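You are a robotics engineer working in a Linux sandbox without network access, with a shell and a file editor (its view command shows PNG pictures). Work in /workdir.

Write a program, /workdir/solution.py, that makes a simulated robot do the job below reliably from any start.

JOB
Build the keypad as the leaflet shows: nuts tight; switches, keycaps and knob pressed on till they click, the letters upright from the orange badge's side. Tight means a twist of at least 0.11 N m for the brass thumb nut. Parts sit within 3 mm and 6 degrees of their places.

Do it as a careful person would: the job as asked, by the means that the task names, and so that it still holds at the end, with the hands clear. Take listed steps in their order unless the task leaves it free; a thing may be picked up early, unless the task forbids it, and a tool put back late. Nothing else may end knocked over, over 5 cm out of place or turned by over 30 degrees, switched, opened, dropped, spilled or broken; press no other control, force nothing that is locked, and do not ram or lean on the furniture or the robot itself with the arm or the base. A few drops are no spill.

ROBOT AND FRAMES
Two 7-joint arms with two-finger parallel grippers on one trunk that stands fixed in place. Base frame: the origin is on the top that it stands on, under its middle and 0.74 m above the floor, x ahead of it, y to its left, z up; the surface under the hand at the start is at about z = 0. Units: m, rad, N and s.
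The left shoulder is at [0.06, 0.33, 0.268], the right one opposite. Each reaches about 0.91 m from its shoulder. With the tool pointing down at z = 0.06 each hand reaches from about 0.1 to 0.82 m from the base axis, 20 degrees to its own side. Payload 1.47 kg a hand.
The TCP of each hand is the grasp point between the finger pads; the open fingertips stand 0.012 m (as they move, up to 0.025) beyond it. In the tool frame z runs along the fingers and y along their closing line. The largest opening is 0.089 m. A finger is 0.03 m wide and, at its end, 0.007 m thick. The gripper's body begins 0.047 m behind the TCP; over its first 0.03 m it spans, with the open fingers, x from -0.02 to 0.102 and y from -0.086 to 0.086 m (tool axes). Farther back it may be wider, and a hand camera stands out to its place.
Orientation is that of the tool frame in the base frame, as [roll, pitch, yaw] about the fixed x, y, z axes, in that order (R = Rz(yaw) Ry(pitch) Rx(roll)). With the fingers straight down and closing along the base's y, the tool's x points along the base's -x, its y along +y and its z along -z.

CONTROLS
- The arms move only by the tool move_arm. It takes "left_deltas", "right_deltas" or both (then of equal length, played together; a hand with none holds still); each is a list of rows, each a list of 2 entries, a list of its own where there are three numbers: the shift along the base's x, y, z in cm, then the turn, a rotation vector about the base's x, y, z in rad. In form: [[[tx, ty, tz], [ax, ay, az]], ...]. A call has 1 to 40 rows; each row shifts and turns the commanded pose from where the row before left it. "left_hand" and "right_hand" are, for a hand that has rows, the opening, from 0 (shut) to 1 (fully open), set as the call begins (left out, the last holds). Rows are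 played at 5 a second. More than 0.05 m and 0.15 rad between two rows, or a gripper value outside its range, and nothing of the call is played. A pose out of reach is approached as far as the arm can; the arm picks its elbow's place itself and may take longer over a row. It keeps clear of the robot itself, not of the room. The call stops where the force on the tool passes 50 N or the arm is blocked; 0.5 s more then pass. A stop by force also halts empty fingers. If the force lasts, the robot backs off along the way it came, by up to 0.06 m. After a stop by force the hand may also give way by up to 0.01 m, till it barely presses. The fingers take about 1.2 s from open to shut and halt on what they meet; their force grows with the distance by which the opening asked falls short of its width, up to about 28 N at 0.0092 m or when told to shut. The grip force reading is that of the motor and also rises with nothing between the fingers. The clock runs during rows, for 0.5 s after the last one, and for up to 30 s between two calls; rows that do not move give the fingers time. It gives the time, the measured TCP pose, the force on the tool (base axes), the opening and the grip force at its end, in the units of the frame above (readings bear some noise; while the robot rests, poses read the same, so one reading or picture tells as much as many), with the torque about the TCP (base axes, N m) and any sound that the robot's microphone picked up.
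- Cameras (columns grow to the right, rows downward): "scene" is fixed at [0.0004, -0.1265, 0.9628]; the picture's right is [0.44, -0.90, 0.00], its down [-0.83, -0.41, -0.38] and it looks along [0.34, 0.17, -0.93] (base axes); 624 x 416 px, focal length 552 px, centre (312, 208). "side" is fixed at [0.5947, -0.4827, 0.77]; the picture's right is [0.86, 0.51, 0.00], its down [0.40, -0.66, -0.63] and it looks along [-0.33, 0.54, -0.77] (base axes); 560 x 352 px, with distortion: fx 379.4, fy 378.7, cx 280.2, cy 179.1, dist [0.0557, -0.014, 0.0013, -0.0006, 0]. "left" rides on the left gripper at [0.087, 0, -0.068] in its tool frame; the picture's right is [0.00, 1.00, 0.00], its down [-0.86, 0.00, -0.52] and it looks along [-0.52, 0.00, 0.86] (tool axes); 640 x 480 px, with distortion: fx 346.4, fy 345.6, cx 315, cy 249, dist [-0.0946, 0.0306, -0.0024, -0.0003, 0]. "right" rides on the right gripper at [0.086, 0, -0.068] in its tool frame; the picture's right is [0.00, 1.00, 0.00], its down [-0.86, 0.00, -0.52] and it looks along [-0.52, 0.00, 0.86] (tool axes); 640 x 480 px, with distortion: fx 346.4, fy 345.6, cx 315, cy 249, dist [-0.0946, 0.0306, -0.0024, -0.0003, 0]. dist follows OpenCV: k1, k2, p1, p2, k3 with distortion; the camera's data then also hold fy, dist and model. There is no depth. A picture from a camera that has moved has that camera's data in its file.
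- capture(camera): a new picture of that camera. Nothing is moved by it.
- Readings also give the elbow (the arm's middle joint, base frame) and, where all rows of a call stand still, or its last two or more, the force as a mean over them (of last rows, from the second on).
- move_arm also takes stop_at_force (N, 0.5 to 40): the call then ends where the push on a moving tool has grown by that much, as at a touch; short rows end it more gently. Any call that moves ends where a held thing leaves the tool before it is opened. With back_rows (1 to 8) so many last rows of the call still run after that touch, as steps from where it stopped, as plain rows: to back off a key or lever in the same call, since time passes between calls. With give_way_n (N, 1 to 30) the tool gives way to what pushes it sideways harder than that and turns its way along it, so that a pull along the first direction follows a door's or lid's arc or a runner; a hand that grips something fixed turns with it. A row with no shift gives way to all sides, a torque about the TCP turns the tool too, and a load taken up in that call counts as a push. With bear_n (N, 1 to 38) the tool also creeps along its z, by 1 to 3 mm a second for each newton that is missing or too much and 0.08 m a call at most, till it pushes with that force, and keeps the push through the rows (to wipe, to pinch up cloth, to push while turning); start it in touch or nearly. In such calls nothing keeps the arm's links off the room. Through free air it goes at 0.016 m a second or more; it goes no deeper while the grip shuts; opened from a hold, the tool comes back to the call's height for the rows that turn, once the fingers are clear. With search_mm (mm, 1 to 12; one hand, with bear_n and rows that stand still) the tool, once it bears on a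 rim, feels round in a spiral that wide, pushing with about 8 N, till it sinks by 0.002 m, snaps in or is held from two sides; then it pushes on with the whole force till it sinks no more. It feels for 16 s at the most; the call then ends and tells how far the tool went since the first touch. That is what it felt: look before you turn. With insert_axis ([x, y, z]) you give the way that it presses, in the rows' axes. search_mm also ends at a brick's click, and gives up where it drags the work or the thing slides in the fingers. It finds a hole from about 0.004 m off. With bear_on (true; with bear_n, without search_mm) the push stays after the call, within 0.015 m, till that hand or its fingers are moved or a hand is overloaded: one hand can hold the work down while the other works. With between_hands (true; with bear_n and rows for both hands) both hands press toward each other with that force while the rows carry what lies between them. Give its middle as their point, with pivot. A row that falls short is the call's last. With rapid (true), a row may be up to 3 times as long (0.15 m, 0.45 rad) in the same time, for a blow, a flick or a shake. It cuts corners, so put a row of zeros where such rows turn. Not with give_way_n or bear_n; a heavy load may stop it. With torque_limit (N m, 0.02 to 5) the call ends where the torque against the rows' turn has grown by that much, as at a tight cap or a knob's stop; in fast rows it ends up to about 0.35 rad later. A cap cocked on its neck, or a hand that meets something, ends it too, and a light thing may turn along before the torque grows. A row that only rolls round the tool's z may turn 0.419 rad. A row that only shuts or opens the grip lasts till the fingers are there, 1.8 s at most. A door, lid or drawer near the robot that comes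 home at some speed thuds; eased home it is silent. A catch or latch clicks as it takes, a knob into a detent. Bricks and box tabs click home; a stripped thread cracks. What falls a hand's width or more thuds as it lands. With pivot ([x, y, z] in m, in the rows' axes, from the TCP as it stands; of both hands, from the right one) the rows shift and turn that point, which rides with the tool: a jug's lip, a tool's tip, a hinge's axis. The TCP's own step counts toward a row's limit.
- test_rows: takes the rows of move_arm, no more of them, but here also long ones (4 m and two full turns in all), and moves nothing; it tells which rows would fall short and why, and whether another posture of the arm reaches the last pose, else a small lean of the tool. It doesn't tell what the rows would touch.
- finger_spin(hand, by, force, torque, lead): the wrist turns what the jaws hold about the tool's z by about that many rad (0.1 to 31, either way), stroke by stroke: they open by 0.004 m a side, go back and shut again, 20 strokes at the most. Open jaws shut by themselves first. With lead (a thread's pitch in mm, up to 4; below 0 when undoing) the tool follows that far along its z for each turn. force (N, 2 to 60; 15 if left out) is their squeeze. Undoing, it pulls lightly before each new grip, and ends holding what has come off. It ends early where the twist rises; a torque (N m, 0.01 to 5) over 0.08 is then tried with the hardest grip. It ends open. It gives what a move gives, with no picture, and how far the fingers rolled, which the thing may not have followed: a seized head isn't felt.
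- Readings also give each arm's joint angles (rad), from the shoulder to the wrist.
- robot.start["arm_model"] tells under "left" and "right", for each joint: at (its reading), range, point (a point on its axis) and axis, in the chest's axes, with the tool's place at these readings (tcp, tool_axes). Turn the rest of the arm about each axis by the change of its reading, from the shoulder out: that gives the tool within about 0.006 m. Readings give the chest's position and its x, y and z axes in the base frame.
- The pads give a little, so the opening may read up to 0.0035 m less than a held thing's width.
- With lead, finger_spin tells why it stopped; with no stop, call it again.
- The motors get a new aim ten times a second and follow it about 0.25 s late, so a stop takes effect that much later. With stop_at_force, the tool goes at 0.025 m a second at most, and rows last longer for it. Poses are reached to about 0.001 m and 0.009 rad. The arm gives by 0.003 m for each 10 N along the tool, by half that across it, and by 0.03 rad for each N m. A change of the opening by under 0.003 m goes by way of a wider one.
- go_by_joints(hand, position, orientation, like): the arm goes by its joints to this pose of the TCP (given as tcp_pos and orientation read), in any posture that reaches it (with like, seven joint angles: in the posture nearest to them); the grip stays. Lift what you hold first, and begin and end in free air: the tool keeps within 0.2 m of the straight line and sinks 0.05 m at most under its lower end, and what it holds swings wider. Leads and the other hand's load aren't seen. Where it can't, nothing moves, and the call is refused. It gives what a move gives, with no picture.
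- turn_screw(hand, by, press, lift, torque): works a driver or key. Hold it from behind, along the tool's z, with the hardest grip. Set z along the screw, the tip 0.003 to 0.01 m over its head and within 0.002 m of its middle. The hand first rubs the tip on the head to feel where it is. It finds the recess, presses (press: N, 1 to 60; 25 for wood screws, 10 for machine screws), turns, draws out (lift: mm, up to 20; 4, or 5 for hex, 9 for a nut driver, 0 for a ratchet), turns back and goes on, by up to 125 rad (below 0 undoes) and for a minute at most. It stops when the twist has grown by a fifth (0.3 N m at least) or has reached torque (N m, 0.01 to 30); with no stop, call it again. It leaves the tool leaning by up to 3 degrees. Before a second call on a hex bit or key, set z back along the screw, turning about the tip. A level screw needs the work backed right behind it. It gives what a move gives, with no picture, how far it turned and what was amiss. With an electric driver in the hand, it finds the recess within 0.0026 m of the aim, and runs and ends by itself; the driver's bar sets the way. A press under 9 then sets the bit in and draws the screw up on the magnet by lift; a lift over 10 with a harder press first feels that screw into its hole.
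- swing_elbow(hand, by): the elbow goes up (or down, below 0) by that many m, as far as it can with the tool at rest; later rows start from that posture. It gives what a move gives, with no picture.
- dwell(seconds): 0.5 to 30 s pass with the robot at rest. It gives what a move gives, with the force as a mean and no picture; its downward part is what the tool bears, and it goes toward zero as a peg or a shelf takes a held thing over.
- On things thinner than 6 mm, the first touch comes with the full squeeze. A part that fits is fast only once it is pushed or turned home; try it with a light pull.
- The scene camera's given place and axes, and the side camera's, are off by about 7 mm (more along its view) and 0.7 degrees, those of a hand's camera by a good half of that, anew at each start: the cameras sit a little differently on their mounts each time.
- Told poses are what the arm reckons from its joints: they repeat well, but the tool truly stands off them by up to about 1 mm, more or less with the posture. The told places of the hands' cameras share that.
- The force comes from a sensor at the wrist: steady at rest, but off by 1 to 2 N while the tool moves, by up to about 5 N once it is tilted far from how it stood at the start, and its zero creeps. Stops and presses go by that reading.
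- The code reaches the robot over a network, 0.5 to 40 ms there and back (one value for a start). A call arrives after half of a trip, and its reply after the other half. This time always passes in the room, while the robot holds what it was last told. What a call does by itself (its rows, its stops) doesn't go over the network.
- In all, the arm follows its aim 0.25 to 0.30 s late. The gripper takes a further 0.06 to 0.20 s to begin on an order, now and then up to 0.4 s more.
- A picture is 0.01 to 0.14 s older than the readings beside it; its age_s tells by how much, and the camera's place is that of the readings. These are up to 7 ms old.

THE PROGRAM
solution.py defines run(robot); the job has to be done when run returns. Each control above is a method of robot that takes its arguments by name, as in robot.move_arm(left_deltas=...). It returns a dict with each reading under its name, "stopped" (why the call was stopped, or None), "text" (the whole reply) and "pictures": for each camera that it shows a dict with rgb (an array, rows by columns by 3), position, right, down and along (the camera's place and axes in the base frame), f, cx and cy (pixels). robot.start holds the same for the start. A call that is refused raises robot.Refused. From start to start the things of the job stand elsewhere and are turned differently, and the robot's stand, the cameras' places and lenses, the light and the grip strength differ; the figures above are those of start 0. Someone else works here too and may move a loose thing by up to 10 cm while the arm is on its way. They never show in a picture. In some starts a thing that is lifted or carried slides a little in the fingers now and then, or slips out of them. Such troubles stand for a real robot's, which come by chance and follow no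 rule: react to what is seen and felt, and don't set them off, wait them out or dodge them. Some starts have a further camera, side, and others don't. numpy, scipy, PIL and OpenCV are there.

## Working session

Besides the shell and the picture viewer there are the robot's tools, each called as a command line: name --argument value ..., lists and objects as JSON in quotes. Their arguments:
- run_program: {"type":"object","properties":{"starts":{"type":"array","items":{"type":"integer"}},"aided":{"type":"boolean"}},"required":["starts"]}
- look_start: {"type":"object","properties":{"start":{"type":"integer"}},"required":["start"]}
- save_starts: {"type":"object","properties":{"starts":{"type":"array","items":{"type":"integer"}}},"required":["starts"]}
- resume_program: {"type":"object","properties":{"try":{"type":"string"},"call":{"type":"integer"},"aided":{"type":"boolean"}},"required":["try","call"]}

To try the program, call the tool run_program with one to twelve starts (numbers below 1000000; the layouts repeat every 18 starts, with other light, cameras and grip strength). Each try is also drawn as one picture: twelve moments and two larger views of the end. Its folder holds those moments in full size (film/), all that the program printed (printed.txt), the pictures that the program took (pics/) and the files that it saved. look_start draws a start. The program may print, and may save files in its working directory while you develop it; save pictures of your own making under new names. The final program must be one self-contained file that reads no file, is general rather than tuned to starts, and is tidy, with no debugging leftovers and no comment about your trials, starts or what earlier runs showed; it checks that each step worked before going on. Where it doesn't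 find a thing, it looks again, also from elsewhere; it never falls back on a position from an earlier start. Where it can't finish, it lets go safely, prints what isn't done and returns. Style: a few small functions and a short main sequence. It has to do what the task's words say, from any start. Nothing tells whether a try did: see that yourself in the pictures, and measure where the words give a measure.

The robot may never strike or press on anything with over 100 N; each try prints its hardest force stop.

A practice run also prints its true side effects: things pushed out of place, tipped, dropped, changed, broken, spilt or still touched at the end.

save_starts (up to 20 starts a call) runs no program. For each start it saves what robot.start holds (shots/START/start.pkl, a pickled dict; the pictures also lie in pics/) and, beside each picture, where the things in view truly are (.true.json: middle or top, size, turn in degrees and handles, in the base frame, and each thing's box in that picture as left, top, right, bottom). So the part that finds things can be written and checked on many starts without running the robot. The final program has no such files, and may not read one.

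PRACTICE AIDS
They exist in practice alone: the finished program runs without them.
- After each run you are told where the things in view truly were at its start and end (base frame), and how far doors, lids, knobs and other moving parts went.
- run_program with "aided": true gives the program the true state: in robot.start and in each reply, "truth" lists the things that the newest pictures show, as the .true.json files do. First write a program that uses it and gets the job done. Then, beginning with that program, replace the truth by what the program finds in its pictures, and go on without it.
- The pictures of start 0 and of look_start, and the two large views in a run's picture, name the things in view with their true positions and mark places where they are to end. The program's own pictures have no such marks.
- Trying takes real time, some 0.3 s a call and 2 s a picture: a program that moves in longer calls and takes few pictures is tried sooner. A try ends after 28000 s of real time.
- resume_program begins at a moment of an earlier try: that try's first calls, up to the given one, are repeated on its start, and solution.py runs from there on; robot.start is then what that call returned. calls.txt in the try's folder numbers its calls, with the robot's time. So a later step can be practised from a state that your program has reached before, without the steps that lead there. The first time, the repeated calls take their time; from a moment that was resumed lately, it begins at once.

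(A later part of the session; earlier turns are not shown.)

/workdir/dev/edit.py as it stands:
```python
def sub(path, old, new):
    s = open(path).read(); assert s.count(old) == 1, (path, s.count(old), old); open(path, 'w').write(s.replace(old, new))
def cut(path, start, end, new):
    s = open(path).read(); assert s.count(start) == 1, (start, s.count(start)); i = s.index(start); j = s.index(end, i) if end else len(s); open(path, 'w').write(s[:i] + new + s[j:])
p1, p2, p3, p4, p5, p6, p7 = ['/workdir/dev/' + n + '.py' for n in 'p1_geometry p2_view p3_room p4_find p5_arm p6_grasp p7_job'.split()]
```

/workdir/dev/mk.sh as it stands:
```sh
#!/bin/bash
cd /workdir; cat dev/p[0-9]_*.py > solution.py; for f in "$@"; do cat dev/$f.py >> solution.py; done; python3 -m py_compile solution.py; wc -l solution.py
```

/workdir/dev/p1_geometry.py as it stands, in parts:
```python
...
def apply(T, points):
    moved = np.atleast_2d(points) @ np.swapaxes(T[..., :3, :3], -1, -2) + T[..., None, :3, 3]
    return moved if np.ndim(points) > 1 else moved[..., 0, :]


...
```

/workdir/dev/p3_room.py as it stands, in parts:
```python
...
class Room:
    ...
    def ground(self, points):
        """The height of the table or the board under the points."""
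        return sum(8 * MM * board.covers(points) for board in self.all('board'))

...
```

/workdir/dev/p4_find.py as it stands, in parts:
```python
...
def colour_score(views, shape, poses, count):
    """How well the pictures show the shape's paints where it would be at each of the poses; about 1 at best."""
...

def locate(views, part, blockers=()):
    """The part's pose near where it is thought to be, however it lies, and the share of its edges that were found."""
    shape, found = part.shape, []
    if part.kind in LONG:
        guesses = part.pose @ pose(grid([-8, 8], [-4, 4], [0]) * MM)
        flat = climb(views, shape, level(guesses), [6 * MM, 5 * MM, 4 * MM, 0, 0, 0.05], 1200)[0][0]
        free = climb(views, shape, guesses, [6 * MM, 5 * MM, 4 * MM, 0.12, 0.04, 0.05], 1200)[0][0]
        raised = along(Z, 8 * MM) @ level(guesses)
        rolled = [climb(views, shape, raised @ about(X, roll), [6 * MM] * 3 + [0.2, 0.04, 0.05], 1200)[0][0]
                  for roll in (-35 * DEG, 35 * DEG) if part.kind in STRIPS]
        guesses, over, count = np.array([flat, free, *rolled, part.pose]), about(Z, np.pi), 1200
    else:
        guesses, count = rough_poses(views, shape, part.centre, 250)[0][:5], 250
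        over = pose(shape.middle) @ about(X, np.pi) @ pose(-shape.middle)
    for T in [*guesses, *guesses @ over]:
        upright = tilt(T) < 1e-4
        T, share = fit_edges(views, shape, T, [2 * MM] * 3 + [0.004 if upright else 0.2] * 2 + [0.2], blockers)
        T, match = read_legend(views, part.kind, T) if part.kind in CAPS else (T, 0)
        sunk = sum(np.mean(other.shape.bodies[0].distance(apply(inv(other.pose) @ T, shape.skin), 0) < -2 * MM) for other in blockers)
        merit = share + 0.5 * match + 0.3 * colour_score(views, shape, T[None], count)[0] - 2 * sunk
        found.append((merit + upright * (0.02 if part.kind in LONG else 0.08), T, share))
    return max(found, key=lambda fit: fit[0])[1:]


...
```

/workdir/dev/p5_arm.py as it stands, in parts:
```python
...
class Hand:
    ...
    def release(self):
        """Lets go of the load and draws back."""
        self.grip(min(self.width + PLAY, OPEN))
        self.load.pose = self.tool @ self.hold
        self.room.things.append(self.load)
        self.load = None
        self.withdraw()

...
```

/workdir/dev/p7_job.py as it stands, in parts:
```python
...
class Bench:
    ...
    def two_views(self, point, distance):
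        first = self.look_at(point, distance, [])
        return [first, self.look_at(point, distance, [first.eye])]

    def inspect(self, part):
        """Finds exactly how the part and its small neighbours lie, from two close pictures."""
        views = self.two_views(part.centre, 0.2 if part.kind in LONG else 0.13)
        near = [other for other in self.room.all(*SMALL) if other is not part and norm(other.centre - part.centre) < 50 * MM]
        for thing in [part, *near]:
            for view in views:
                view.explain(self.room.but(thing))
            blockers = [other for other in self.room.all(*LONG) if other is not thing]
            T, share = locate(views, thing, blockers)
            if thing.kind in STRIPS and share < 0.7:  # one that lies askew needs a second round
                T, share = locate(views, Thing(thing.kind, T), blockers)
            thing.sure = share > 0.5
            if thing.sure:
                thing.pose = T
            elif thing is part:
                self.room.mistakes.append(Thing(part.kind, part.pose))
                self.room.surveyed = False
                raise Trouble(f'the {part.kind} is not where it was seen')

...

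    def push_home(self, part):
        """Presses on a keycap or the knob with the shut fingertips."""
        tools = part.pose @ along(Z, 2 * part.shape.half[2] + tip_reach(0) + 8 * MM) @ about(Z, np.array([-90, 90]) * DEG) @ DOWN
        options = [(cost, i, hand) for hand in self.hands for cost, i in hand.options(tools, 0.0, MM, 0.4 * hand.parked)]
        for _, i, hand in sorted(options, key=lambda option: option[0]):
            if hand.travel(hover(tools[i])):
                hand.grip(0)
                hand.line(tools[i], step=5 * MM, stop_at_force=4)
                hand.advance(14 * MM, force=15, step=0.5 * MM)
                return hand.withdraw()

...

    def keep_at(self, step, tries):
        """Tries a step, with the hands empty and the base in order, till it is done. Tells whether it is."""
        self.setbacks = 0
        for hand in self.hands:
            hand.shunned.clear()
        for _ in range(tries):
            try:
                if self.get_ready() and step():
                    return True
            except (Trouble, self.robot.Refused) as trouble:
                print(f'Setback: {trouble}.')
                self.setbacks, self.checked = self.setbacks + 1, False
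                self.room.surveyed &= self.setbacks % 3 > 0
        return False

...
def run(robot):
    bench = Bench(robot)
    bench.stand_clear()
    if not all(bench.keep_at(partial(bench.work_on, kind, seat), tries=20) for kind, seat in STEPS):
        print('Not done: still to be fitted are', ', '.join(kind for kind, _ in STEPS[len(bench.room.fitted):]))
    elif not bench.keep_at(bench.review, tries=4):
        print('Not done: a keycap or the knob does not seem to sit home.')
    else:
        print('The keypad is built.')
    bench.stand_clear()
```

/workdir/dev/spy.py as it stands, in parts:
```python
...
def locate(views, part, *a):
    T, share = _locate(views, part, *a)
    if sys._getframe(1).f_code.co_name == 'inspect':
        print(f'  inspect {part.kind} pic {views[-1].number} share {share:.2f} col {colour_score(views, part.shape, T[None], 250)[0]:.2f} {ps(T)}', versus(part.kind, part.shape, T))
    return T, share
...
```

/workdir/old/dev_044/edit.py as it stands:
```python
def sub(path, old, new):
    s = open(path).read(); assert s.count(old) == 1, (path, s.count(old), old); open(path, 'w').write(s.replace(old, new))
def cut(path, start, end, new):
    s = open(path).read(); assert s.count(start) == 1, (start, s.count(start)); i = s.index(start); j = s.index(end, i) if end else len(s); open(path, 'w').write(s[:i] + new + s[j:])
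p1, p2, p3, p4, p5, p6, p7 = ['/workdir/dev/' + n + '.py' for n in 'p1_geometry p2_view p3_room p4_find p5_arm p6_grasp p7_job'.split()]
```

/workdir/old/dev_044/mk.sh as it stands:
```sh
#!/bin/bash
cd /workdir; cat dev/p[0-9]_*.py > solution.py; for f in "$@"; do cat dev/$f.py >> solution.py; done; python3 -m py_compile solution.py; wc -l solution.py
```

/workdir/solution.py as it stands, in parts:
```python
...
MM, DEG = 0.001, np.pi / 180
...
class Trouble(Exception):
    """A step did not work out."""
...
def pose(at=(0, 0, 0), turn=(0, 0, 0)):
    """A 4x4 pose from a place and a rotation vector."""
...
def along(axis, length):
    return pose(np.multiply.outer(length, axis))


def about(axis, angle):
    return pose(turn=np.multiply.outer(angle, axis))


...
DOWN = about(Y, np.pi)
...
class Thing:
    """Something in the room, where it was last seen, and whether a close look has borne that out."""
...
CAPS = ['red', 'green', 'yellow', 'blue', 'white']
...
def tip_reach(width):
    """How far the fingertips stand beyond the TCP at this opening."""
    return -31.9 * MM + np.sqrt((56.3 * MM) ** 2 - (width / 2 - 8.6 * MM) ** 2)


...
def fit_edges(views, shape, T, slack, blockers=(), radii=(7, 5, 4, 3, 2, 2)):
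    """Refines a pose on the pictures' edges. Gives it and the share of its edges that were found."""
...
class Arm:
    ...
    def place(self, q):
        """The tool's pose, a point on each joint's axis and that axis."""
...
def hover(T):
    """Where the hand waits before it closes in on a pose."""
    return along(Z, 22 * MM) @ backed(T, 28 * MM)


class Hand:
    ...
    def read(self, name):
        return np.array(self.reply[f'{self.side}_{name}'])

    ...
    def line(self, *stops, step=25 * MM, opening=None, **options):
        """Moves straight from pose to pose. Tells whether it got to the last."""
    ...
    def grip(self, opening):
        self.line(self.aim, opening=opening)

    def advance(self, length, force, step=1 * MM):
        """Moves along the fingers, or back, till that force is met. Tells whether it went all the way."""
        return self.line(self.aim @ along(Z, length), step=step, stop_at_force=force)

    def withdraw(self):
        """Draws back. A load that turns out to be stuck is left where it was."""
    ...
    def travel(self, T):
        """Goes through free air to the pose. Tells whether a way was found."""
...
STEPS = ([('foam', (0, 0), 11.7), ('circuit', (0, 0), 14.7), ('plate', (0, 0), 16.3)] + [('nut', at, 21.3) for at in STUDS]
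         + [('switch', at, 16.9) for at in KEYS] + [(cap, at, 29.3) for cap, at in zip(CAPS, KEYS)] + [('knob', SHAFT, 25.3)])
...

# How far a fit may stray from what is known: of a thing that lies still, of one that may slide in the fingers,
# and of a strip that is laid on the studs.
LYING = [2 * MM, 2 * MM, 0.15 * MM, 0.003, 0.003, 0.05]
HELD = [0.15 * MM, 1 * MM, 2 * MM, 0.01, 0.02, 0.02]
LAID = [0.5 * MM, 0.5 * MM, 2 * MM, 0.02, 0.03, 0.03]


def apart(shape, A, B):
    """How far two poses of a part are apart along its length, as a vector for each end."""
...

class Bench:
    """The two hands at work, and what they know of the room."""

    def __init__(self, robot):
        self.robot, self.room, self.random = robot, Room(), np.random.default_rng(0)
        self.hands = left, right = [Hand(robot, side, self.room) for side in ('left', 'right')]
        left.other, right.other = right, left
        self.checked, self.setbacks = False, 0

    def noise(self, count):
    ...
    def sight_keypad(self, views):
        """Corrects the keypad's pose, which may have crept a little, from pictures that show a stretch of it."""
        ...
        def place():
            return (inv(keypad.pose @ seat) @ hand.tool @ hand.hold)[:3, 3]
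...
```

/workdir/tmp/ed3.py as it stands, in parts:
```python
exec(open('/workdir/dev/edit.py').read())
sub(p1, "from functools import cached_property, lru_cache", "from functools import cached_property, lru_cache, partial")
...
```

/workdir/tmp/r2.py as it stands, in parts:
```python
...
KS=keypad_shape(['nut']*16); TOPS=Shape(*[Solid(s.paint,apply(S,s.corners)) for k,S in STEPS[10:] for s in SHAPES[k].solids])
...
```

```bash
cd /workdir; cat > tmp/ed4.py <<'EOF'
exec(open('/workdir/dev/edit.py').read())
sub(p7, '''# How far a fit may stray from what is known: of a thing that lies still, of one that may slide in the fingers,
# and of one that is laid in its place.
''', '''# How far a fit may stray from what is known: of a thing that lies still, of one that may slide in the fingers,
# of one that is laid in its place, of the keypad as a whole, and of a keycap on its stem.
''')
sub(p7, '''LAID = [0.5 * MM, 0.5 * MM, 2 * MM, 0.02, 0.03, 0.03]
''', '''LAID = [0.5 * MM, 0.5 * MM, 2 * MM, 0.02, 0.03, 0.03]
WHOLE = [2 * MM, 2 * MM, 2 * MM, 0.003, 0.01, 0.05]
ON_STEM = [0.03 * MM, 0.03 * MM, 2 * MM, 0.001, 0.001, 0.05]
''')
cut(p7, '    def push_home(self, part):', '    def keep_at(', '''    def push_home(self, cap):
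        """Presses on a keycap with the shut fingertips."""
        tools = cap.pose @ along(Z, 2 * cap.shape.half[2] + tip_reach(0) + 8 * MM) @ about(Z, np.array([-90, 90]) * DEG) @ DOWN
        options = [(cost, i, hand) for hand in self.hands for cost, i in hand.options(tools, 0.0, MM, 0.4 * hand.parked)]
        for _, i, hand in sorted(options, key=lambda option: option[0]):
            if hand.travel(hover(tools[i])):
                hand.grip(0)
                hand.line(tools[i], step=5 * MM, stop_at_force=4)
                hand.advance(14 * MM, force=15, step=0.5 * MM)
                return hand.withdraw()

    def review(self):
        """Looks whether the keycaps still sit home, and presses again on any that stands proud of the others."""
        keypad = self.room.keypad
        views = self.two_views(keypad.centre, 0.15)
        self.sight_keypad(views)
        rises, shares = np.mean([cap_rises(view, keypad) for view in views], 0).T
        doubtful = (shares < 0.3) | (rises > np.sort(rises)[1] + 0.6 * MM)
        proud = [cap for cap, doubt in zip(seated_caps(keypad.pose), doubtful) if doubt]
        for cap in proud:
            self.push_home(cap)
        if proud:
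            raise Trouble('keycaps not seen to sit home: ' + ', '.join(cap.kind for cap in proud))
        return True

''')
sub(p7, '''class Bench:
''', '''def seated_caps(base):
    return [Thing(kind, base @ seat) for kind, seat in STEPS if kind in CAPS]


def cap_rises(view, keypad):
    """For each keycap, how far it shows above its seat, and the share of its edges that were found."""
    caps = seated_caps(fit_edges([view], keypad.shape, keypad.pose, WHOLE, radii=(9, 6, 4, 3, 2, 2))[0])
    fits = [fit_edges([view], cap.shape, cap.pose, ON_STEM, [other for other in caps if other is not cap]) for cap in caps]
    return [(T[2, 3] - cap.pose[2, 3], share) for cap, (T, share) in zip(caps, fits)]


class Bench:
''')
sub(p7, "print('Not done: a keycap or the knob does not seem to sit home.')", "print('Not done: a keycap does not seem to sit home.')")
EOF
python3 tmp/ed4.py; dev/mk.sh; cat tmp/y2.py | head -60
cat > tmp/r4.py <<'EOF'
exec(open('/workdir/tmp/r2.py').read().split("def rises")[0])
n=[];p=[];sh=[]
for a,b,V,K,z in C:
    z=np.array(z,bool)[:5]
    K2=fit_edges(V,KS,K,LYING,radii=(9,6,4,3,2,2))[0]
    r,s=np.mean([cap_rises(v,Thing('base',K2,KS)) for v in V],0).T
    r=(r-np.sort(r)[1])*1e3; n+=list(r[~z]); p+=list(r[z]); sh+=list(s)
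    print(a,b,z*1,r.round(2),s.round(2))
print(np.sort(n)[-6:].round(2),np.sort(p).round(2),np.sort(sh)[:5])
EOF
python3 tmp/r4.py; cp old/solution_044_clean.py solution.py
```

```text
1652 solution.py
exec(open('/workdir/dev/lab.py').read())
import itertools
def keypad_shape(fitted):
    STEPS=[x for x in globals()["STEPS"] if x[0]!="nut" or "nut" in fitted]
    s=SHAPES['base']
    for k,S in STEPS[:len(fitted)]: s=s.joined(SHAPES[k],S)
    return s
def room_of(l):
    room=Room(); room.fitted=list(l['fitted']); room.things=[Thing(k,T,keypad_shape(l['fitted']) if k=='base' else None) for k,T in l['things'] if k!='cloth']; return room
if __name__=='__main__':
  for r in sys.argv[1:]:
    L=read_log(r); n=0
    for tag,g in itertools.groupby(L,key=lambda l:l['tag']):
        S=list(g)
        if tag!='survey' or len(S)<8 or n>3: continue
        n+=1; V=[view_of(l) for l in S]; t=time.time(); room=room_of(S[0]); [setattr(b,"sure",n>1) for b in room.all("base")]; map_table(V,room)
        TT=[t for l in S for t in l['truth'] if t['name'] in KIND]; out=''
        for p in room.all(*KIT):
            c=[t for t in TT if KIND[t['name']]==p.kind]; u=min(c,key=lambda t:norm(t['centre']-p.centre)) if c else None
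            e=norm((p.centre-u["centre"])[:2])*1e3 if u else 99
            if e>5 and p.kind!="knob": out+=f' {p.kind} e{e:.0f} {(p.centre*1e3).round().tolist()};'
        print(r,'fitted',len(room.fitted),'t',round(time.time()-t,1),len(room.all('cloth')),len(room.all(*KIT))+len(room.fitted),out)
        if 0:
            site=building_site(room); print('    site',site.centre*1e3,[p.kind for p in room.litter(site)], 'litter',[p.kind for p in room.litter(room.keypad)])
235 138 [0 0 0 0 0] [-0.13  0.    0.11  0.03  0.18] [0.94 0.92 0.89 0.82 0.89]
235 140 [0 1 1 0 0] [-0.04  1.39  1.31  0.    0.11] [0.9  0.8  0.83 0.81 0.86]
235 144 [0 0 1 0 0] [-0.    0.03  1.07  0.    0.14] [0.96 0.9  0.81 0.86 0.72]
238 113 [0 0 0 0 0] [-0.11  0.    0.08  0.01  0.06] [0.86 0.82 0.8  0.79 0.84]
238 115 [0 0 0 1 1] [-0.12  0.01  0.    1.12  0.93] [0.87 0.83 0.8  0.76 0.82]
242 147 [0 0 0 0 0] [ 0.    0.01  0.09 -0.    0.16] [0.84 0.79 0.8  0.75 0.79]
242 149 [0 0 0 1 1] [ 0.01 -0.06  0.    1.04  1.25] [0.78 0.71 0.84 0.74 0.77]
243 141 [0 0 0 0 0] [-0.1   0.    0.13  0.02  0.11] [0.89 0.88 0.91 0.85 0.92]
243 143 [0 0 0 1 1] [ 0.05  0.   -0.04  0.8   1.2 ] [0.94 0.87 0.88 0.77 0.85]
244 131 [0 0 0 0 0] [ 0.07  0.07  0.   -0.02  0.  ] [0.91 0.91 0.87 0.83 0.93]
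244 133 [0 0 0 1 1] [ 0.06 -0.03  0.    0.76  1.21] [0.97 0.93 0.93 0.78 0.84]
247 114 [0 0 0 0 0] [ 0.    0.06  0.13 -0.03  0.05] [0.84 0.82 0.82 0.78 0.69]
247 116 [0 0 0 1 1] [ 0.01  0.   -0.02  0.92  1.18] [0.84 0.85 0.8  0.75 0.76]
247 120 [0 0 0 1 0] [-0.04  0.    0.04  1.14  0.02] [0.89 0.83 0.86 0.83 0.89]
250 159 [0 0 0 0 0] [ 0.05  0.24 -0.01  0.    0.04] [0.93 0.94 0.94 0.92 0.93]
250 161 [1 0 0 0 0] [ 0.93  0.    0.04 -0.01  0.05] [0.91 0.96 0.95 0.93 0.97]
250 165 [0 0 0 0 0] [ 0.01  0.    0.    0.03 -0.03] [0.93 0.93 0.92 0.89 0.94]
[0.13 0.13 0.14 0.16 0.18 0.24] [0.76 0.8  0.92 0.93 0.93 1.04 1.07 1.12 1.14 1.18 1.2  1.21 1.25 1.31 1.39] [0.686 0.713 0.718 0.735 0.747]
```

```bash
cd /workdir; sed -i 's/np.sort(rises)\[1\] + 0.6 \* MM/np.sort(rises)[1] + 0.5 * MM/' dev/p7_job.py; dev/mk.sh; python3 tmp/n1.py; cp old/solution_044_clean.py solution.py; grep -n "nut" dev/p1_geometry.py; cat dev/lab.py | head -50
```

```text
1652 solution.py
[0.83 0.86 0.83 0.82 0.82 0.82 0.82]
1 from [370.3 -46.4  11. ] 0 -> [370.4 -46.1   9.9] 0 share 0.60 col 0.73
0 from [370.8 -46.3  11.8] 171 -> [370.4 -46.2  12.5] 178 share 0.63 col 0.83
0 from [370.7 -46.2  11.6] 167 -> [370.4 -46.2  12.5] 178 share 0.62 col 0.80
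0 from [370.7 -46.3  11.9] 167 -> [370.4 -46.2  12.5] 178 share 0.62 col 0.80
0 from [370.7 -46.3  11.9] 167 -> [370.4 -46.2  12.5] 178 share 0.62 col 0.80
0 from [370.3 -46.4  11. ] 180 -> [370.4 -46.2  12.5] 178 share 0.63 col 0.83
0 from [370.8 -46.3  11.8] 9 -> [370.6 -46.1   9.9] 1 share 0.61 col 0.78
0 from [370.7 -46.2  11.6] 13 -> [370.6 -46.    9.8] 2 share 0.62 col 0.75
0 from [370.7 -46.3  11.9] 13 -> [370.4 -46.1  10.5] 3 share 0.56 col 0.77
0 from [370.7 -46.3  11.9] 13 -> [370.4 -46.1  10.5] 3 share 0.56 col 0.77
true [370. -46.  14.] [370.4 -46.2  12.5] 0.6311607 0.76196545
[0.6  0.64 0.63 0.63 0.62 0.62 0.61]
1 from [272.5 -86.7  34.6] 0 -> [272.9 -87.1  31.3] 0 share 0.77 col 0.55
0 from [273.2 -87.9  34.5] 90 -> [273.1 -87.7  34.4] 88 share 0.47 col 0.68
0 from [272.7 -86.6  33. ] 161 -> [273.  -86.3  32.8] 160 share 0.52 col 0.64
0 from [272.7 -86.6  33. ] 161 -> [273.  -86.3  32.8] 160 share 0.52 col 0.64
0 from [272.7 -86.9  33.2] 158 -> [273.3 -86.8  33.4] 160 share 0.47 col 0.66
0 from [272.5 -86.7  34.6] 180 -> [272.9 -87.2  33.7] 179 share 0.69 col 0.58
0 from [273.2 -87.9  34.5] 90 -> [272.8 -86.8  34.6] 89 share 0.45 col 0.59
0 from [272.7 -86.6  33. ] 19 -> [272.9 -87.6  32.4] 19 share 0.58 col 0.56
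0 from [272.7 -86.6  33. ] 19 -> [272.9 -87.6  32.4] 19 share 0.58 col 0.56
0 from [272.7 -86.9  33.2] 22 -> [273.  -87.2  31.5] 14 share 0.55 col 0.54
true [273. -87.  35.] [272.9 -87.2  33.7] 0.7137723 0.49450812
1:"""Builds the shortcut keypad: foam, circuit board, plate, nuts, switches, keycaps and knob."""
230:    'nut': Shape(prism('brass', 0, 3, 12.5), Solid('brass', ring(3, 17.7), ring(9.8, 17.7), ring(10.6, 16)),
exec(open('/workdir/dev/load.py').read())
KIND={'keypad base':'base','foam strip':'foam','keypad circuit board':'circuit','switch plate':'plate','brass thumb nut':'nut','key switch':'switch','volume knob':'knob',**{c+' keycap':c for c in CAPS}}
def true_pose(t): return pose([*t['centre'][:2],t['foot_top_z'][0]],t['yaw']*DEG*Z)
def board_of(L):
    f=[t for l in L for t in (l['truth'] or []) if 'foam' in t['name']][0]['centre']
    return pose([f[0]-0.09,f[1]-0.07,0],-90*DEG*Z)
RUNS=[f'018_start{s}' for s in (19,21,25,26,29,30,34,35)]
```

```bash
cd /workdir; cat dev/p6*; sed -n 95,283p dev/p1*
```

```text
# ------------------------------------------------------------------ choosing grasps

# The grasps from which a part can go straight to its seat, the best first: the width between the pads, the place
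# along the part, and how far above its underside the fingertips end. And how many ways round it fits.
# Beside a fitted neighbour a part is held at the pads' edge, so that they cannot pinch the neighbour too.
SPREAD = (0, -12, 12, -25, 25)
GRIPS = {
    'base': [(51.4, x, 2) for x in SPREAD],
    'foam': [(42, x, tips) for tips in (-1.5, 0.3) for x in SPREAD],
    'circuit': [(42, x, -2) for x in SPREAD] + [(12, SHAFT[0] + x, 2.2) for x in (0, -6, 6)],
    'plate': [(42, x, 0.5) for x in SPREAD],
    'nut': [(17.7, 0, 3.5)],
    'switch': [(14.5, x, 5.4) for x in (0, -6, 6)],
    **{colour: [(18.2, x, 2) for x in (0, -6.5, 6.5)] for colour in CAPS},
    'knob': [(20, 0, 5)],
}
SYMMETRY = {'nut': 12, 'switch': 4, 'knob': 12}
LEANS = np.arange(-35, 56, 5) * DEG

# The middle of the work, and the least reach for spinning a nut: any nearer, the elbow swings out to the wall.
MIDDLE, SPINNING = [0.3, 0], 0.26


def spins(kind):
    return about(Z, turns(SYMMETRY.get(kind, 1)))


def upright_holds(kind):
    """The kind's listed grasps as poses of the part in the tool frame, with widths and costs."""
    width, x, tips = np.repeat(GRIPS[kind], 2, axis=0).T * MM
    tools = pose(np.c_[x, 0 * x, tips + tip_reach(width)]) @ DOWN @ about(Z, np.arange(len(x)) * np.pi)
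    return inv(tools), width, np.arange(len(x)) // 2 * 0.1


def edge_holds(strip):
    """The same for grasps anywhere along a strip. If it lies rolled, the hand may roll less, about its lower edge."""
    thickness, roll = 2 * strip.shape.solids[0].half[2], np.arcsin(strip.pose[2, 1])
    x, turn, depth, way = grid(np.arange(-84, 85, 14) * MM, np.arange(0, abs(roll) + 4 * DEG, 6 * DEG),
                               np.array([4.5, 3.2]) * MM, turns(2)).T
    low, width = -1 if roll > 0 else 1, 42 * MM * np.cos(turn) + thickness * np.sin(turn)
    edge = pose([0, low * 21 * MM, thickness]) @ about(X, low * turn)
    tools = edge @ pose(np.c_[x, -low * width / 2, tip_reach(width) - depth]) @ DOWN @ about(Z, way)
    return inv(tools), width, np.abs(x) / (50 * MM) + 2 * turn + 6 * MM / depth


def leaning_holds(part):
    """All the grasps for a long part, also with the hand leaning on a corner of its fingertips."""
    lists = [upright_holds(part.kind)] + ([edge_holds(part)] if part.kind in STRIPS else [])
    holds, widths, costs = map(np.concatenate, zip(*lists))
    lean = np.array([0, -15, 15, -25, 25, 35])[:, None] * DEG
    tips = along(Z, tip_reach(widths) - 3 * MM)
    holds = along(X, -13.3 * MM * np.sign(lean)) @ tips @ about(Y, -lean) @ inv(tips) @ holds
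    return holds.reshape(-1, 4, 4), np.tile(widths, len(lean)), (costs + 3 * np.abs(lean)).ravel()


def release_height(hold, width):
    """How far above its seat a part is let go, so that the fingertips stay above what it is laid on."""
    return np.maximum(tip_reach(width) - hold[..., 2, 3] + 0.5 * MM, 0)


def seating_grasps(hands, part, seat):
    """Tool poses that take the part so that it can go to the seat, with holds, widths, openings and each hand's costs."""
    holds, widths, costs = upright_holds(part.kind)
    ways = spins(part.kind)[:, None] @ inv(holds)
    holds, widths = np.tile(holds, (len(ways), 1, 1)), np.tile(widths, len(ways))
    at_seat = along(Z, release_height(holds, widths)) @ seat @ ways.reshape(-1, 4, 4)
    costs = [costs + hand.crowding(at_seat, widths, widths + PLAY, gone=[part]).reshape(len(ways), -1).min(0)
             + (np.inf if part.kind == 'nut' and hand.reach(seat) < SPINNING else 0) for hand in hands]
    return part.pose @ ways.reshape(-1, 4, 4), holds, widths, widths + PLAY, np.tile(costs, len(ways))


def landings(shape, holds, width):
    """For each hold and each lean of the hand: the cost of setting the part down so, and the TCP's height then."""
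    ups = hand_pose([0, 0, 0], 0, LEANS)[:, 2, :3]
    corners = apply(holds, shape.hull.corners)
    part = np.stack([(corners @ up).min(-1) for up in ups], -1)
    fingers = (np.array([(x, 0, tip_reach(width) - 3 * MM) for x in (-13.3 * MM, 13.3 * MM)]) @ ups.T).min(0) - 4 * MM
    heights = -np.minimum(part, fingers)
    tilts = np.arccos(np.clip(holds[..., :3, 2] @ ups.T, -1, 1))
    return tilts / (25 * DEG) + ((part + heights) / (5 * MM)) ** 2 + 0.3 * np.abs(LEANS), heights


def shifting_grasps(hands, part, wide):
    """Tool poses that take the part, however it lies, so that it can be set down as upright as may be.
    Wide open fingers need more room, but may go nearer to the robot's columns."""
    if part.kind in LONG:
        holds, widths, costs = leaning_holds(part)
        return part.pose @ inv(holds), holds, widths, np.maximum(widths + PLAY, wide * OPEN), [costs] * len(hands)
    shape, width, sides = part.shape, GRIPS[part.kind][0][0] * MM, SYMMETRY.get(part.kind, 4)
    skews = np.array([0, -15, 15, -30, 30] if sides == 4 else [0]) * DEG
    side, skew, lean, shift, depth = grid(turns(sides), skews, LEANS[::2], np.array([0, -5, 5, -10, 10, -14, 14]) * MM,
                                          np.arange(-5, 6, 2.5) * MM).T
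    lying = part.pose @ pose(shape.middle) @ about(Z, side)
    across = lying[:, :3, 1]
    tools = hand_pose(part.centre, np.arctan2(-across[:, 0], across[:, 1]) + skew, lean)
    swing = np.cross(across, tools[:, :3, 1])  # how the part turns as the fingers shut on it
    tools = tools @ pose(np.c_[shift, 0 * shift, depth - tip_reach(width)])
    holds = inv(tools) @ pose(part.centre, swing) @ pose(-part.centre) @ lying @ pose(-shape.middle)
    cheek = np.vstack(list(shape.speckles(600).values()))[:, :3]
    cheek = apply(holds, cheek[cheek[:, 1] > shape.half[1] - 0.7 * MM])
    covered = np.mean((np.abs(cheek[..., 0]) < 14 * MM) & (cheek[..., 2] < tip_reach(width) - 1 * MM), 1)
    tips = apply(tools, np.array([(x, 0, tip_reach(width) - 3 * MM) for x in (-13.3 * MM, 13.3 * MM)]))[..., 2].min(1) - 3 * MM
    good = (covered > 0.06) & (norm(swing, axis=1) < 0.6) & (tips > apply(part.pose, shape.hull.corners)[:, 2].min())
    tools, holds, swing = tools[good], holds[good], norm(swing[good], axis=1)
    costs = 0.3 / covered[good] + 3 * swing + 0.3 * np.abs(lean[good]) + landings(shape, holds, width)[0].min(1)
    return tools, holds, np.full(len(tools), width), np.maximum(width * (1 + 0.7 * swing) + PLAY, wide * OPEN), [costs] * len(hands)


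def shoves(room, strip):
    """Poses of the shut hand behind an end of the strip, the strokes that push it along from there, and their costs."""
    way, y, sink, yaw, length = grid([-1, 1], np.arange(-18, 19, 6) * MM, [0, 8 * MM], turns(4), [60 * MM, 85 * MM]).T
    ahead = np.outer(way, level(strip.pose)[:3, 0])
    ends, strokes = apply(strip.pose, np.c_[-98 * MM * way, y, 0 * y]), ahead * length[:, None]
    tips = ends - 22 * MM * ahead
    ground = np.maximum(room.ground(tips), room.ground(tips + strokes))
    tips[:, 2] = np.maximum(ends[:, 2] - sink, ground) + 0.5 * MM
    spare = np.min([room.leeway(strip.centre + strokes + lead * ahead, room.but(strip)) for lead in (60 * MM, 85 * MM)], 0)
    costs = np.maximum(40 * MM - spare, 0) / (15 * MM) + 5 * norm((strip.centre + strokes)[:, :2] - MIDDLE, axis=1)
    costs += np.where(ground < ends[:, 2] + 2 * MM, 30 * np.abs(y) + (tips[:, 2] - ground) / (10 * MM), np.inf)
    return hand_pose(tips + tip_reach(0) * Z, np.arctan2(ahead[:, 1], ahead[:, 0]) + yaw), strokes, costs


def building_site(room):
    """A flat place for the base near the middle, with as few parts in its way as may be."""
    spots = grid(np.arange(0.24, 0.345, 0.01), np.arange(-0.1, 0.105, 0.01), [0])
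    spots[:, 2] = room.ground(spots)
    sites = [Thing('site', pose(spot, np.pi / 2 * Z)) for spot in spots]
    spare = room.leeway(spots[:, None] + np.outer(np.linspace(-80, 80, 33), Y) * MM, room.but(*room.all(*KIT))).min(1)
    costs = [len(room.litter(site)) for site in sites] + 99 * (spare < 45 * MM) + 10 * norm(spots[:, :2] - MIDDLE, axis=1)
    return sites[costs.argmin()]


def resting_places(hand, sites):
    """Tool poses that set the load down on flat and empty ground, but not on these sites, with their costs."""
    shape, room = hand.load.shape, hand.room
    costs, heights = landings(shape, hand.hold, hand.width)
    spots = grid(np.arange(0.17, 0.44, 0.01), np.arange(-0.33, 0.335, 0.01), [0])
    spots[:, 2] = room.ground(spots)
    leans = np.argsort(costs)[:3 if hand.load.kind in SMALL else 1]
    tools = hand_pose(np.outer(heights[leans], Z), turns(12)[:, None], LEANS[leans])
    tools[..., :2, 3] = -apply(tools @ hand.hold, shape.middle)[..., :2]
    spine = apply(tools @ hand.hold, shape.middle + np.outer(np.linspace(-1, 1, 7), X) * (shape.half[0] - 0.6 * shape.half[1]))
    spine = spots[:, None, None, None] + spine
    spare = room.leeway(spine, [*room.things, *sites]).min(-1) - shape.half[1]
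    away = norm(spine[..., :2] - MIDDLE, axis=-1).max(-1)
    costs = costs[leans] + np.maximum(35 * MM - spare, 0) / (15 * MM) + (30 if hand.load.kind == 'base' else 5) * away
    good = np.nonzero((spare > 6 * MM) & (spine[..., 0].min(-1) > 0.16))
    return pose(spots[good[0]]) @ tools[good[1:]], costs[good]
    """A convex body of one paint: the hull of some points."""

    def __init__(self, paint, *points):
        hull = ConvexHull(np.unique(np.vstack(points).round(7), axis=0))
        self.paint, self.corners = paint, hull.points[hull.vertices]
        self.middle, self.half = (hull.max_bound + hull.min_bound) / 2, (hull.max_bound - hull.min_bound) / 2
        self.faces, self.normals = hull.points[hull.simplices], hull.equations[:, :3]
        self.planes = np.unique(hull.equations.round(6), axis=0)
        f, k = np.nonzero(hull.neighbors > np.arange(len(hull.simplices))[:, None])
        sides = np.stack([self.normals[f], self.normals[hull.neighbors[f, k]]], 1)
        ends = np.stack([self.faces[f, (k + 1) % 3], self.faces[f, (k + 2) % 3]], 1)
        bend = (sides[:, 0] * sides[:, 1]).sum(1)
        self.sides, self.ends, self.sharp = sides[bend < 0.9999], ends[bend < 0.9999], bend[bend < 0.9999] < 0.8

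    def edges(self, eye):
        """Points and directions along the outline and the creases that face the eye."""
        step = np.clip(self.half.max() / 11, 0.5 * MM, 3 * MM)
        facing = np.einsum('ijk,ik->ij', self.sides, eye - self.ends[:, 0]) > 0
        ends = self.ends[(facing.sum(1) == 1) | (facing.all(1) & self.sharp)]
        run = ends[:, 1] - ends[:, 0]
        length = norm(run, axis=1)
        total = np.cumsum(length)
        marks = np.arange(step / 2, length.sum(), step)
        i = np.searchsorted(total, marks).clip(max=len(total) - 1)
        return np.c_[ends[i, 1] - run[i] * ((total[i] - marks) / length[i])[:, None], unit(run[i])]

    def surface(self, step):
        """Points all over the faces, about a step apart, and their normals."""
        a, sides = self.faces[:, 0], self.faces[:, 1:] - self.faces[:, :1]
        total = np.cumsum(norm(np.cross(sides[:, 0], sides[:, 1]), axis=1) / 2) / step ** 2
        marks = np.arange(0.5, total[-1])
        i, uv = np.searchsorted(total, marks), np.outer(marks, [0.7549, 0.5698]) % 1
        uv = np.where(uv.sum(1, keepdims=True) > 1, 1 - uv, uv)
        return a[i] + np.einsum('ij,ijk->ik', uv, sides[i]), self.normals[i]

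    @cached_property
    def skin(self):
        return np.vstack([self.corners, self.surface(self.half.max() / 5)[0]])

    def distance(self, points, within):
        """At least how far the points lie outside the body; worked out closely only within that reach."""
        out = np.abs(points - self.middle) - self.half
        out = norm(np.maximum(out, 0), axis=-1) + np.minimum(out.max(-1), 0)
        near = out < within
        out[near] = np.maximum(out[near], (points[near] @ self.planes[:, :3].T + self.planes[:, 3]).max(-1))
        return out

    def hides(self, eye, points, margin):
        """Which points lie behind or inside the body, grown by the margin."""
        n, c = self.planes[:, :3], self.planes[:, 3] - margin
        start = eye @ n.T + c
        rate = points @ n.T + c - start
        t = -start / np.where(np.abs(rate) < 1e-12, 1e-12, rate)
        return np.where(rate < 0, t, 0).max(-1) < np.minimum(np.where(rate >= 0, t, 1).min(-1), 1)


class Shape:
    """Solids that move as one."""

    def __init__(self, *solids):
        self.solids, self.bodies = solids, [solid for solid in solids if solid.paint != 'hole']
        self.skin = np.vstack([solid.skin for solid in self.bodies])
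        self.hull = Solid(None, *(solid.corners for solid in solids))
        self.middle, self.half = self.hull.middle, self.hull.half

    def joined(self, other, T):
        return Shape(*self.solids, *(Solid(solid.paint, apply(T, solid.corners)) for solid in other.solids))

    def hides(self, eye, points, margin):
        hidden = self.hull.hides(eye, points, margin)
        if hidden.any():
            hidden[hidden] = np.any([solid.hides(eye, points[hidden], margin) for solid in self.bodies], 0)
        return hidden

    @lru_cache(None)
    def speckles(self, count):
        """About so many points on the outer faces, with their normals, by paint. Upright steel only mirrors."""
        step, found = np.sqrt(sum(ConvexHull(solid.corners).area for solid in self.bodies) / count), {}
        for solid in self.bodies:
            points, normals = solid.surface(step)
            gaps = [other.distance(points + out * normals, MM) for other in self.solids for out in (0.03 * MM, 1.2 * MM)]
            shown = (np.min(gaps, 0) > 0) & ((solid.paint != 'steel') | (np.abs(normals[:, 2]) > 0.9))
            found.setdefault(solid.paint, []).extend(np.c_[points, normals][shown])
        return {paint: np.float32(rows) for paint, rows in found.items() if rows}


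class Thing:
    """Something in the room, where it was last seen, and whether a close look has borne that out."""

    def __init__(self, kind, T, shape=None):
        self.kind, self.pose, self.shape, self.sure = kind, T, shape or SHAPES[kind], False

    @property
    def centre(self):
        return apply(self.pose, self.shape.middle)

    def covers(self, points, margin=0.0):
        """Which of the points lie over or under the thing."""
        return (np.abs(apply(inv(self.pose), points))[..., :2] < self.shape.half[:2] + margin).all(-1)


def prism(paint, z0, z1, *outline, **where):
    return Solid(paint, ring(z0, *outline, **where), ring(z1, *outline, **where))


def mark(paint, z, *outline, **where):
    """A hole or an inlay in a face at height z."""
    return prism(paint, z - 0.04, z + 0.04, *outline, **where)


def strip(paint, thickness, *fittings):
    return Shape(prism(paint, 0, thickness, 196, 42, 3), *(mark('hole', thickness, 5.5, at=at) for at in STUDS), *fittings)


def keycap(paint):
    return Shape(Solid(paint, ring(0, 18, 18, 1.3), ring(8.5, 17.5, 17.5, 1.6), ring(12, 15.2, 15.2, 1.7)),
                 mark('hole', 0, 5.8, 5.8))


def finger_plate(y0, y1, y1_behind, width, z0, z1, corner):
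    pad = ring(y0, width, z0 - z1, corner, at=(0, (z0 + z1) / 2))[:, [0, 2, 1]]
    back = pad.copy()
    back[:, 1] = np.interp(pad[:, 2] / MM, [z1, z0], [y1_behind, y1]) * MM
    return Solid('robot', pad, back)


# A thing's origin is in the middle of its underside; x is the reading direction and y points away from the badge.
STUDS, KEYS, SHAFT = [(-87, 7), (87, 7)], [(-58 + 21 * i, 0) for i in range(5)], (55, 0)
CAPS = ['red', 'green', 'yellow', 'blue', 'white']
SHAPES = {
    'base': Shape(prism('steel', 0, 10.8, 199.6, 51.4, 4),
                  *(Solid('steel', ring(11, 4.8, at=at), ring(25.5, 4.8, at=at), ring(26.6, 3, at=at)) for at in STUDS)),
    'foam': strip('foam', 3),
    'circuit': strip('green', 1.6, prism('steel', 1.6, 5.8, 12, 12, at=SHAFT), prism('steel', 5.8, 19, 6, at=SHAFT)),
    'plate': strip('purple', 5, *(mark('hole', 5, 14, 14, at=at) for at in KEYS), mark('hole', 5, 14.7, 14.7, at=SHAFT)),
    'nut': Shape(prism('brass', 0, 3, 12.5), Solid('brass', ring(3, 17.7), ring(9.8, 17.7), ring(10.6, 16)),
                 mark('hole', 10.6, 5.6), mark('hole', 0, 5.6)),
    'switch': Shape(prism('black', 0, 4.5, 13.7, 13.7), prism('black', 4.5, 4.8, 14.7, 14.7),
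                    Solid('white', ring(4.8, 14.7, 14.7, 1), ring(9.9, 13.8, 13.8, 1), ring(10.7, 12.4, 12.4, 1)),
                    prism('red', 10.7, 11.2, 6.3, 6.3), prism('red', 11.2, 15.8, 3.6, 3.6, 1.5)),
    'knob': Shape(Solid('black', ring(0, 19.5), ring(14.3, 19.5), ring(15.8, 17.4)), mark('steel', 15.8, 16.2),
                  mark('hole', 0, 6.5)),
    **{colour: keycap(colour) for colour in CAPS},
    'board': Shape(prism('wood', 0, 8, 560, 250, 8), *(prism('wood', 8, 17, 6, 26, at=(x, 88)) for x in (-125, -15, 95, 205)),
                   *(prism('wood', 8, 17, 26, 6, at=(-238, y)) for y in (-45, 65))),
    'leaflet': Shape(Solid('paper', ring(0, 422, 200, at=(0, 97)), ring(262, 422, 3, at=(0, 149)))),
    'label': Shape(mark('paper', 0, 70, 14)),
    # The ground that the base and the fingers take up when it is set down.
    'site': Shape(mark('wood', 0, 224, 86)),
    # The robot's camera stand and the columns of its arms, in the base frame.
    'stand': Shape(prism('robot', 0, 45, 102), prism('robot', 45, 92, 72), prism('robot', 90, 106, 190, 58, 6, at=(-22, 0)),
                   Solid('robot', ring(100, 36, at=(-2, 0)), ring(700, 36, at=(-150, 0)))),
    'columns': Shape(*(prism('robot', 0, top, w, at=(60, y)) for y in (-330, 330) for top, w in ((12, 127), (330, 96)))),
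}

# A finger's origin is in the middle of its pad's end, with y pointing outward.
FINGER = Shape(finger_plate(0, 2, 2, 28, -1, -37.1, 0.6), finger_plate(2, 6.7, 8.35, 32.6, 0, -38, 3),
               finger_plate(5, 13.85, 13.95, 16.9, -11.1, -45, 0.3),
               Solid('robot', *[ring(x, 11.9, at=(10.95, -45.4))[:, [2, 0, 1]] for x in (-13.8, 13.8)]))
LINKAGE = Shape(Solid('robot', MM * np.array([(x, y, z) for x in (-15, 15) for y, z in
                                              ((3, -44), (18, -45), (42, -58), (42, -85), (-12, -85))])))
OPEN = 88.9 * MM


def tip_reach(width):
    """How far the fingertips stand beyond the TCP at this opening."""
    return -31.9 * MM + np.sqrt((56.3 * MM) ** 2 - (width / 2 - 8.6 * MM) ** 2)


def finger_poses(width):
    return about(Z, turns(2)) @ pose([0, width / 2, tip_reach(width)])


def balls(points, radius):
    return np.concatenate([points, np.broadcast_to(radius, points.shape[:-1])[..., None]], -1)


@lru_cache(300)
def hand_balls(width):
    """Balls (x, y, z, radius) in the tool frame that cover the hand, with a margin where it is bulky."""
    across = np.linspace(-14, 14, 7)
    finger = np.vstack([grid(across, [0, 7], [-1, -5, -10, -16, -23, -30]), grid(across, [1, 6.7], [0]),
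                        grid([-16.3, 16.3], [2, 7], [-2, -6, -12, -20, -30]), grid([-8, 0, 8], [14], [-11, -16, -22, -30]),
                        grid([-8, 0, 8], [10], [-5]), grid([-8, 0, 8], [12.5], [-8])]) * MM
    side = width / MM * 0.35 + 40
    body = [balls(grid([0], [-side, side], [-62, -85]), 21), balls(grid([0], [8 - side, side - 8], [-48]), 19),
            balls(grid([0], [-22, 22], [-78, -105, -130]), 39), balls(grid([-40], [-12, 12], [-100]), 25),
            balls(np.array([(90, 0, -80), (88, 0, -95), (60, 0, -115)]), 25), balls(grid([0], [0], [-165, -205, -240]), 53)]
    return np.vstack([balls(apply(finger_poses(width), finger).reshape(-1, 3), 0), np.vstack(body) * MM])
```

```bash
cd /workdir; cat > tmp/ed5.py <<'EOF'
exec(open('/workdir/dev/edit.py').read())
sub(p4, '''def locate(views, part, blockers=()):
    """The part's pose near where it is thought to be, however it lies, and the share of its edges that were found."""
''', '''def locate(views, part, blockers=(), ground=-np.inf):
    """The part's pose near where it is thought to be, however it lies, and the share of its edges that were found.
    Poses that sink into the blockers or the ground are less likely."""
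''')
sub(p4, '''        merit = share + 0.5 * match + 0.3 * colour_score(views, shape, T[None], count)[0] - 2 * sunk
''', '''        buried = max(ground - 1.8 * MM - apply(T, shape.skin)[:, 2].min(), 0)
        merit = share + 0.5 * match + 0.3 * colour_score(views, shape, T[None], count)[0] - 2 * sunk - 80 * buried
''')
sub(p7, '''            T, share = locate(views, thing, blockers)
''', '''            ground = self.room.ground(apply(thing.pose, thing.shape.skin)).min() if thing.kind == 'nut' else -np.inf
            T, share = locate(views, thing, blockers, ground)
''')
sub(p7, '''            return True
    hand.release()
    raise Trouble('the nut did not come tight')
''', '''            return True
    hand.grip(0)
    if not hand.advance(-8 * MM, force=3):  # a nut that has not taken the thread comes away with the hand
        hand.release()
    raise Trouble('the nut did not come tight')
''')
EOF
python3 tmp/ed5.py; dev/mk.sh; cat dev/spy.py | head -70; ls -d runs/04[15]_* runs/03[5-9]* runs/040* | wc -l
```

```text
1657 solution.py


import os, pickle, sys, time, traceback
LIMIT = 4000
np.set_printoptions(precision=1, suppress=True, linewidth=200)
KIND={'keypad base':'base','foam strip':'foam','keypad circuit board':'circuit','switch plate':'plate','brass thumb nut':'nut','key switch':'switch','volume knob':'knob',**{c+' keycap':c for c in CAPS}}
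def ps(T): return f'{T[:3,3]*1e3} yaw {np.degrees(np.arctan2(T[1,0],T[0,0])):.1f} tilt {tilt(T)/DEG:.1f}'
class Spy:
    def __init__(s, robot):
        s.r, s.start, s.Refused, s.n, s.truth, s.t0 = robot, robot.start, robot.Refused, 0, [], time.time()
        sys.stdout = open('out.txt', 'w', buffering=1); s.file = open('log.pkl', 'wb'); s.pics = 0
    def __getattr__(s, name):
        def call(**kw):
            s.n += 1
            if time.time() - s.t0 > LIMIT or os.path.exists('/workdir/stop') or os.path.exists('stop'): raise SystemError('dev stop')
            h = kw.get('hand') or kw.get('camera') or ('left' if 'left_deltas' in kw else 'right')
            brief = ' '.join(f'{k[-5:]}={round(v, 3) if isinstance(v, float) else v}' for k, v in kw.items() if k not in ('hand', 'camera', 'position', 'orientation', 'like') and 'deltas' not in k)
            try: r = getattr(s.r, name)(**kw)
            except s.Refused as e:
                print(f'    #{s.n} {name} {h[0]} REFUSED', np.array(kw.get('position', [0]))*1e3, np.array(kw.get('like',[0])).round(2).tolist(), str(e)[:150]); raise
            if r.get('truth'): s.truth = r['truth']
            if name == 'capture': s.last_pic = r['pictures'][h]; return r
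            extra = [l[:110] for l in r['text'].split('\n') if not l.startswith(('left_', 'right_', 'chest', 'time', 'stopped', 'left joints', 'right joints'))]
            T = pose(r[h + '_tcp_pos'], Rotation.from_euler('xyz', r[h + '_orientation']).as_rotvec())
            print(f'    #{s.n} {name[:2]} {h[0]} {T[:3,3]*1e3} y{np.degrees(np.arctan2(T[1,1],T[0,1]))-90:.0f} l{np.degrees(np.arcsin(T[2,0])):.0f} {brief} F{np.array(r[h+"_force"])} Tz {r[h+"_ft_torque"][2]} w {r[h+"_width"]*1e3:.1f}',
                  f'q {np.array(r[h+"_joint angles"]).round(2).tolist()} t {r["time_s"]:.0f}/{time.time()-s.t0:.0f}/{time.process_time():.0f}', (r['stopped'] or '')[:75], extra or '')
            return r
        return call
SPY = {}
def versus(kind, shape, T):
    c = apply(T, SHAPES[kind].middle); C = [t for t in SPY['r'].truth if KIND.get(t['name']) == kind]
    if not C: return ''
    t = min(C, key=lambda t: norm(t['centre'] - c))
    dy = (np.degrees(np.arctan2(T[1, 0], T[0, 0])) - t['yaw'] + 180) % 360 - 180
    dy = 0 if kind in ('nut', 'knob') else (dy + 45) % 90 - 45 if kind == 'switch' else dy
    return f'ERR {(c - t["centre"]) * 1e3} dy {dy:.1f} true tilt {t["tilt"]}'
def kind_of(shape): return next((k for k, v in SHAPES.items() if v is shape), 'base')
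_look = Hand.look
def look(self):
    v = _look(self); s = self.robot; p = dict(s.last_pic); p['rgb'] = cv2.imencode('.png', p['rgb'])[1]; s.pics += 1; v.number = s.pics - 1
    pickle.dump(dict(pic=p, cam=self.side, tool=self.tool, mount=self.mount, cast=self.cast, width=self.width, truth=s.truth, call=s.n, tag=sys._getframe(1).f_code.co_name,
                     things=[(t.kind, t.pose) for t in self.room.things], fitted=list(self.room.fitted), load=self.load and (self.load.kind, self.hold)), s.file); s.file.flush()
    return v
Hand.look = look
_fit = fit_edges
def fit_edges(views, shape, T0, *a, **k):
    T, share = _fit(views, shape, T0, *a, **k); who = sys._getframe(1).f_code.co_name
    if who in ('follow', 'bring', 'confirm', 'review'):
        d = inv(T0) @ T
        print(f'  {who} {kind_of(shape)} pic {views[-1].number} share {share:.2f} moved {d[:3,3]*1e3} {np.degrees(turn_between(np.eye(4), d))}', versus(kind_of(shape), shape, T))
    return T, share
_locate = locate
def locate(views, part, *a):
    T, share = _locate(views, part, *a)
    if sys._getframe(1).f_code.co_name == 'inspect':
        print(f'  inspect {part.kind} pic {views[-1].number} share {share:.2f} col {colour_score(views, part.shape, T[None], 250)[0]:.2f} {ps(T)}', versus(part.kind, part.shape, T))
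    return T, share
def announce(cls, name, tell):
    f = getattr(cls, name)
    def g(self, *a, **k):
        print(tell(self, *a)); return f(self, *a, **k)
    setattr(cls, name, g)
announce(Bench, 'push_home', lambda b, part: f' PUSH {part.kind}')
announce(Bench, 'keep_at', lambda b, step, *a: f'== STEP {getattr(step, "args", ["review"])[0]} call {SPY["r"].n} t {time.time()-SPY["r"].t0:.0f}')
announce(Bench, 'shift', lambda b, part, *a: f' SHIFT {part.kind} {ps(part.pose)}')
announce(Bench, 'shove', lambda b, part: f' SHOVE {part.kind} {ps(inv(b.room.keypad.pose) @ part.pose)}')
announce(Bench, 'close_on', lambda b, hand, part, T, hold, w, o: f' GRASP {part.kind} {hand.side} hold {hold[:3,3]*1e3} w {w*1e3:.0f}')
_map = map_table
def map_table(views, room):
    _map(views, room); print(' SURVEY', ' '.join(f'{p.kind}({p.centre[0]*1e3:.0f},{p.centre[1]*1e3:.0f})' for p in room.all(*KIT)))
51
```

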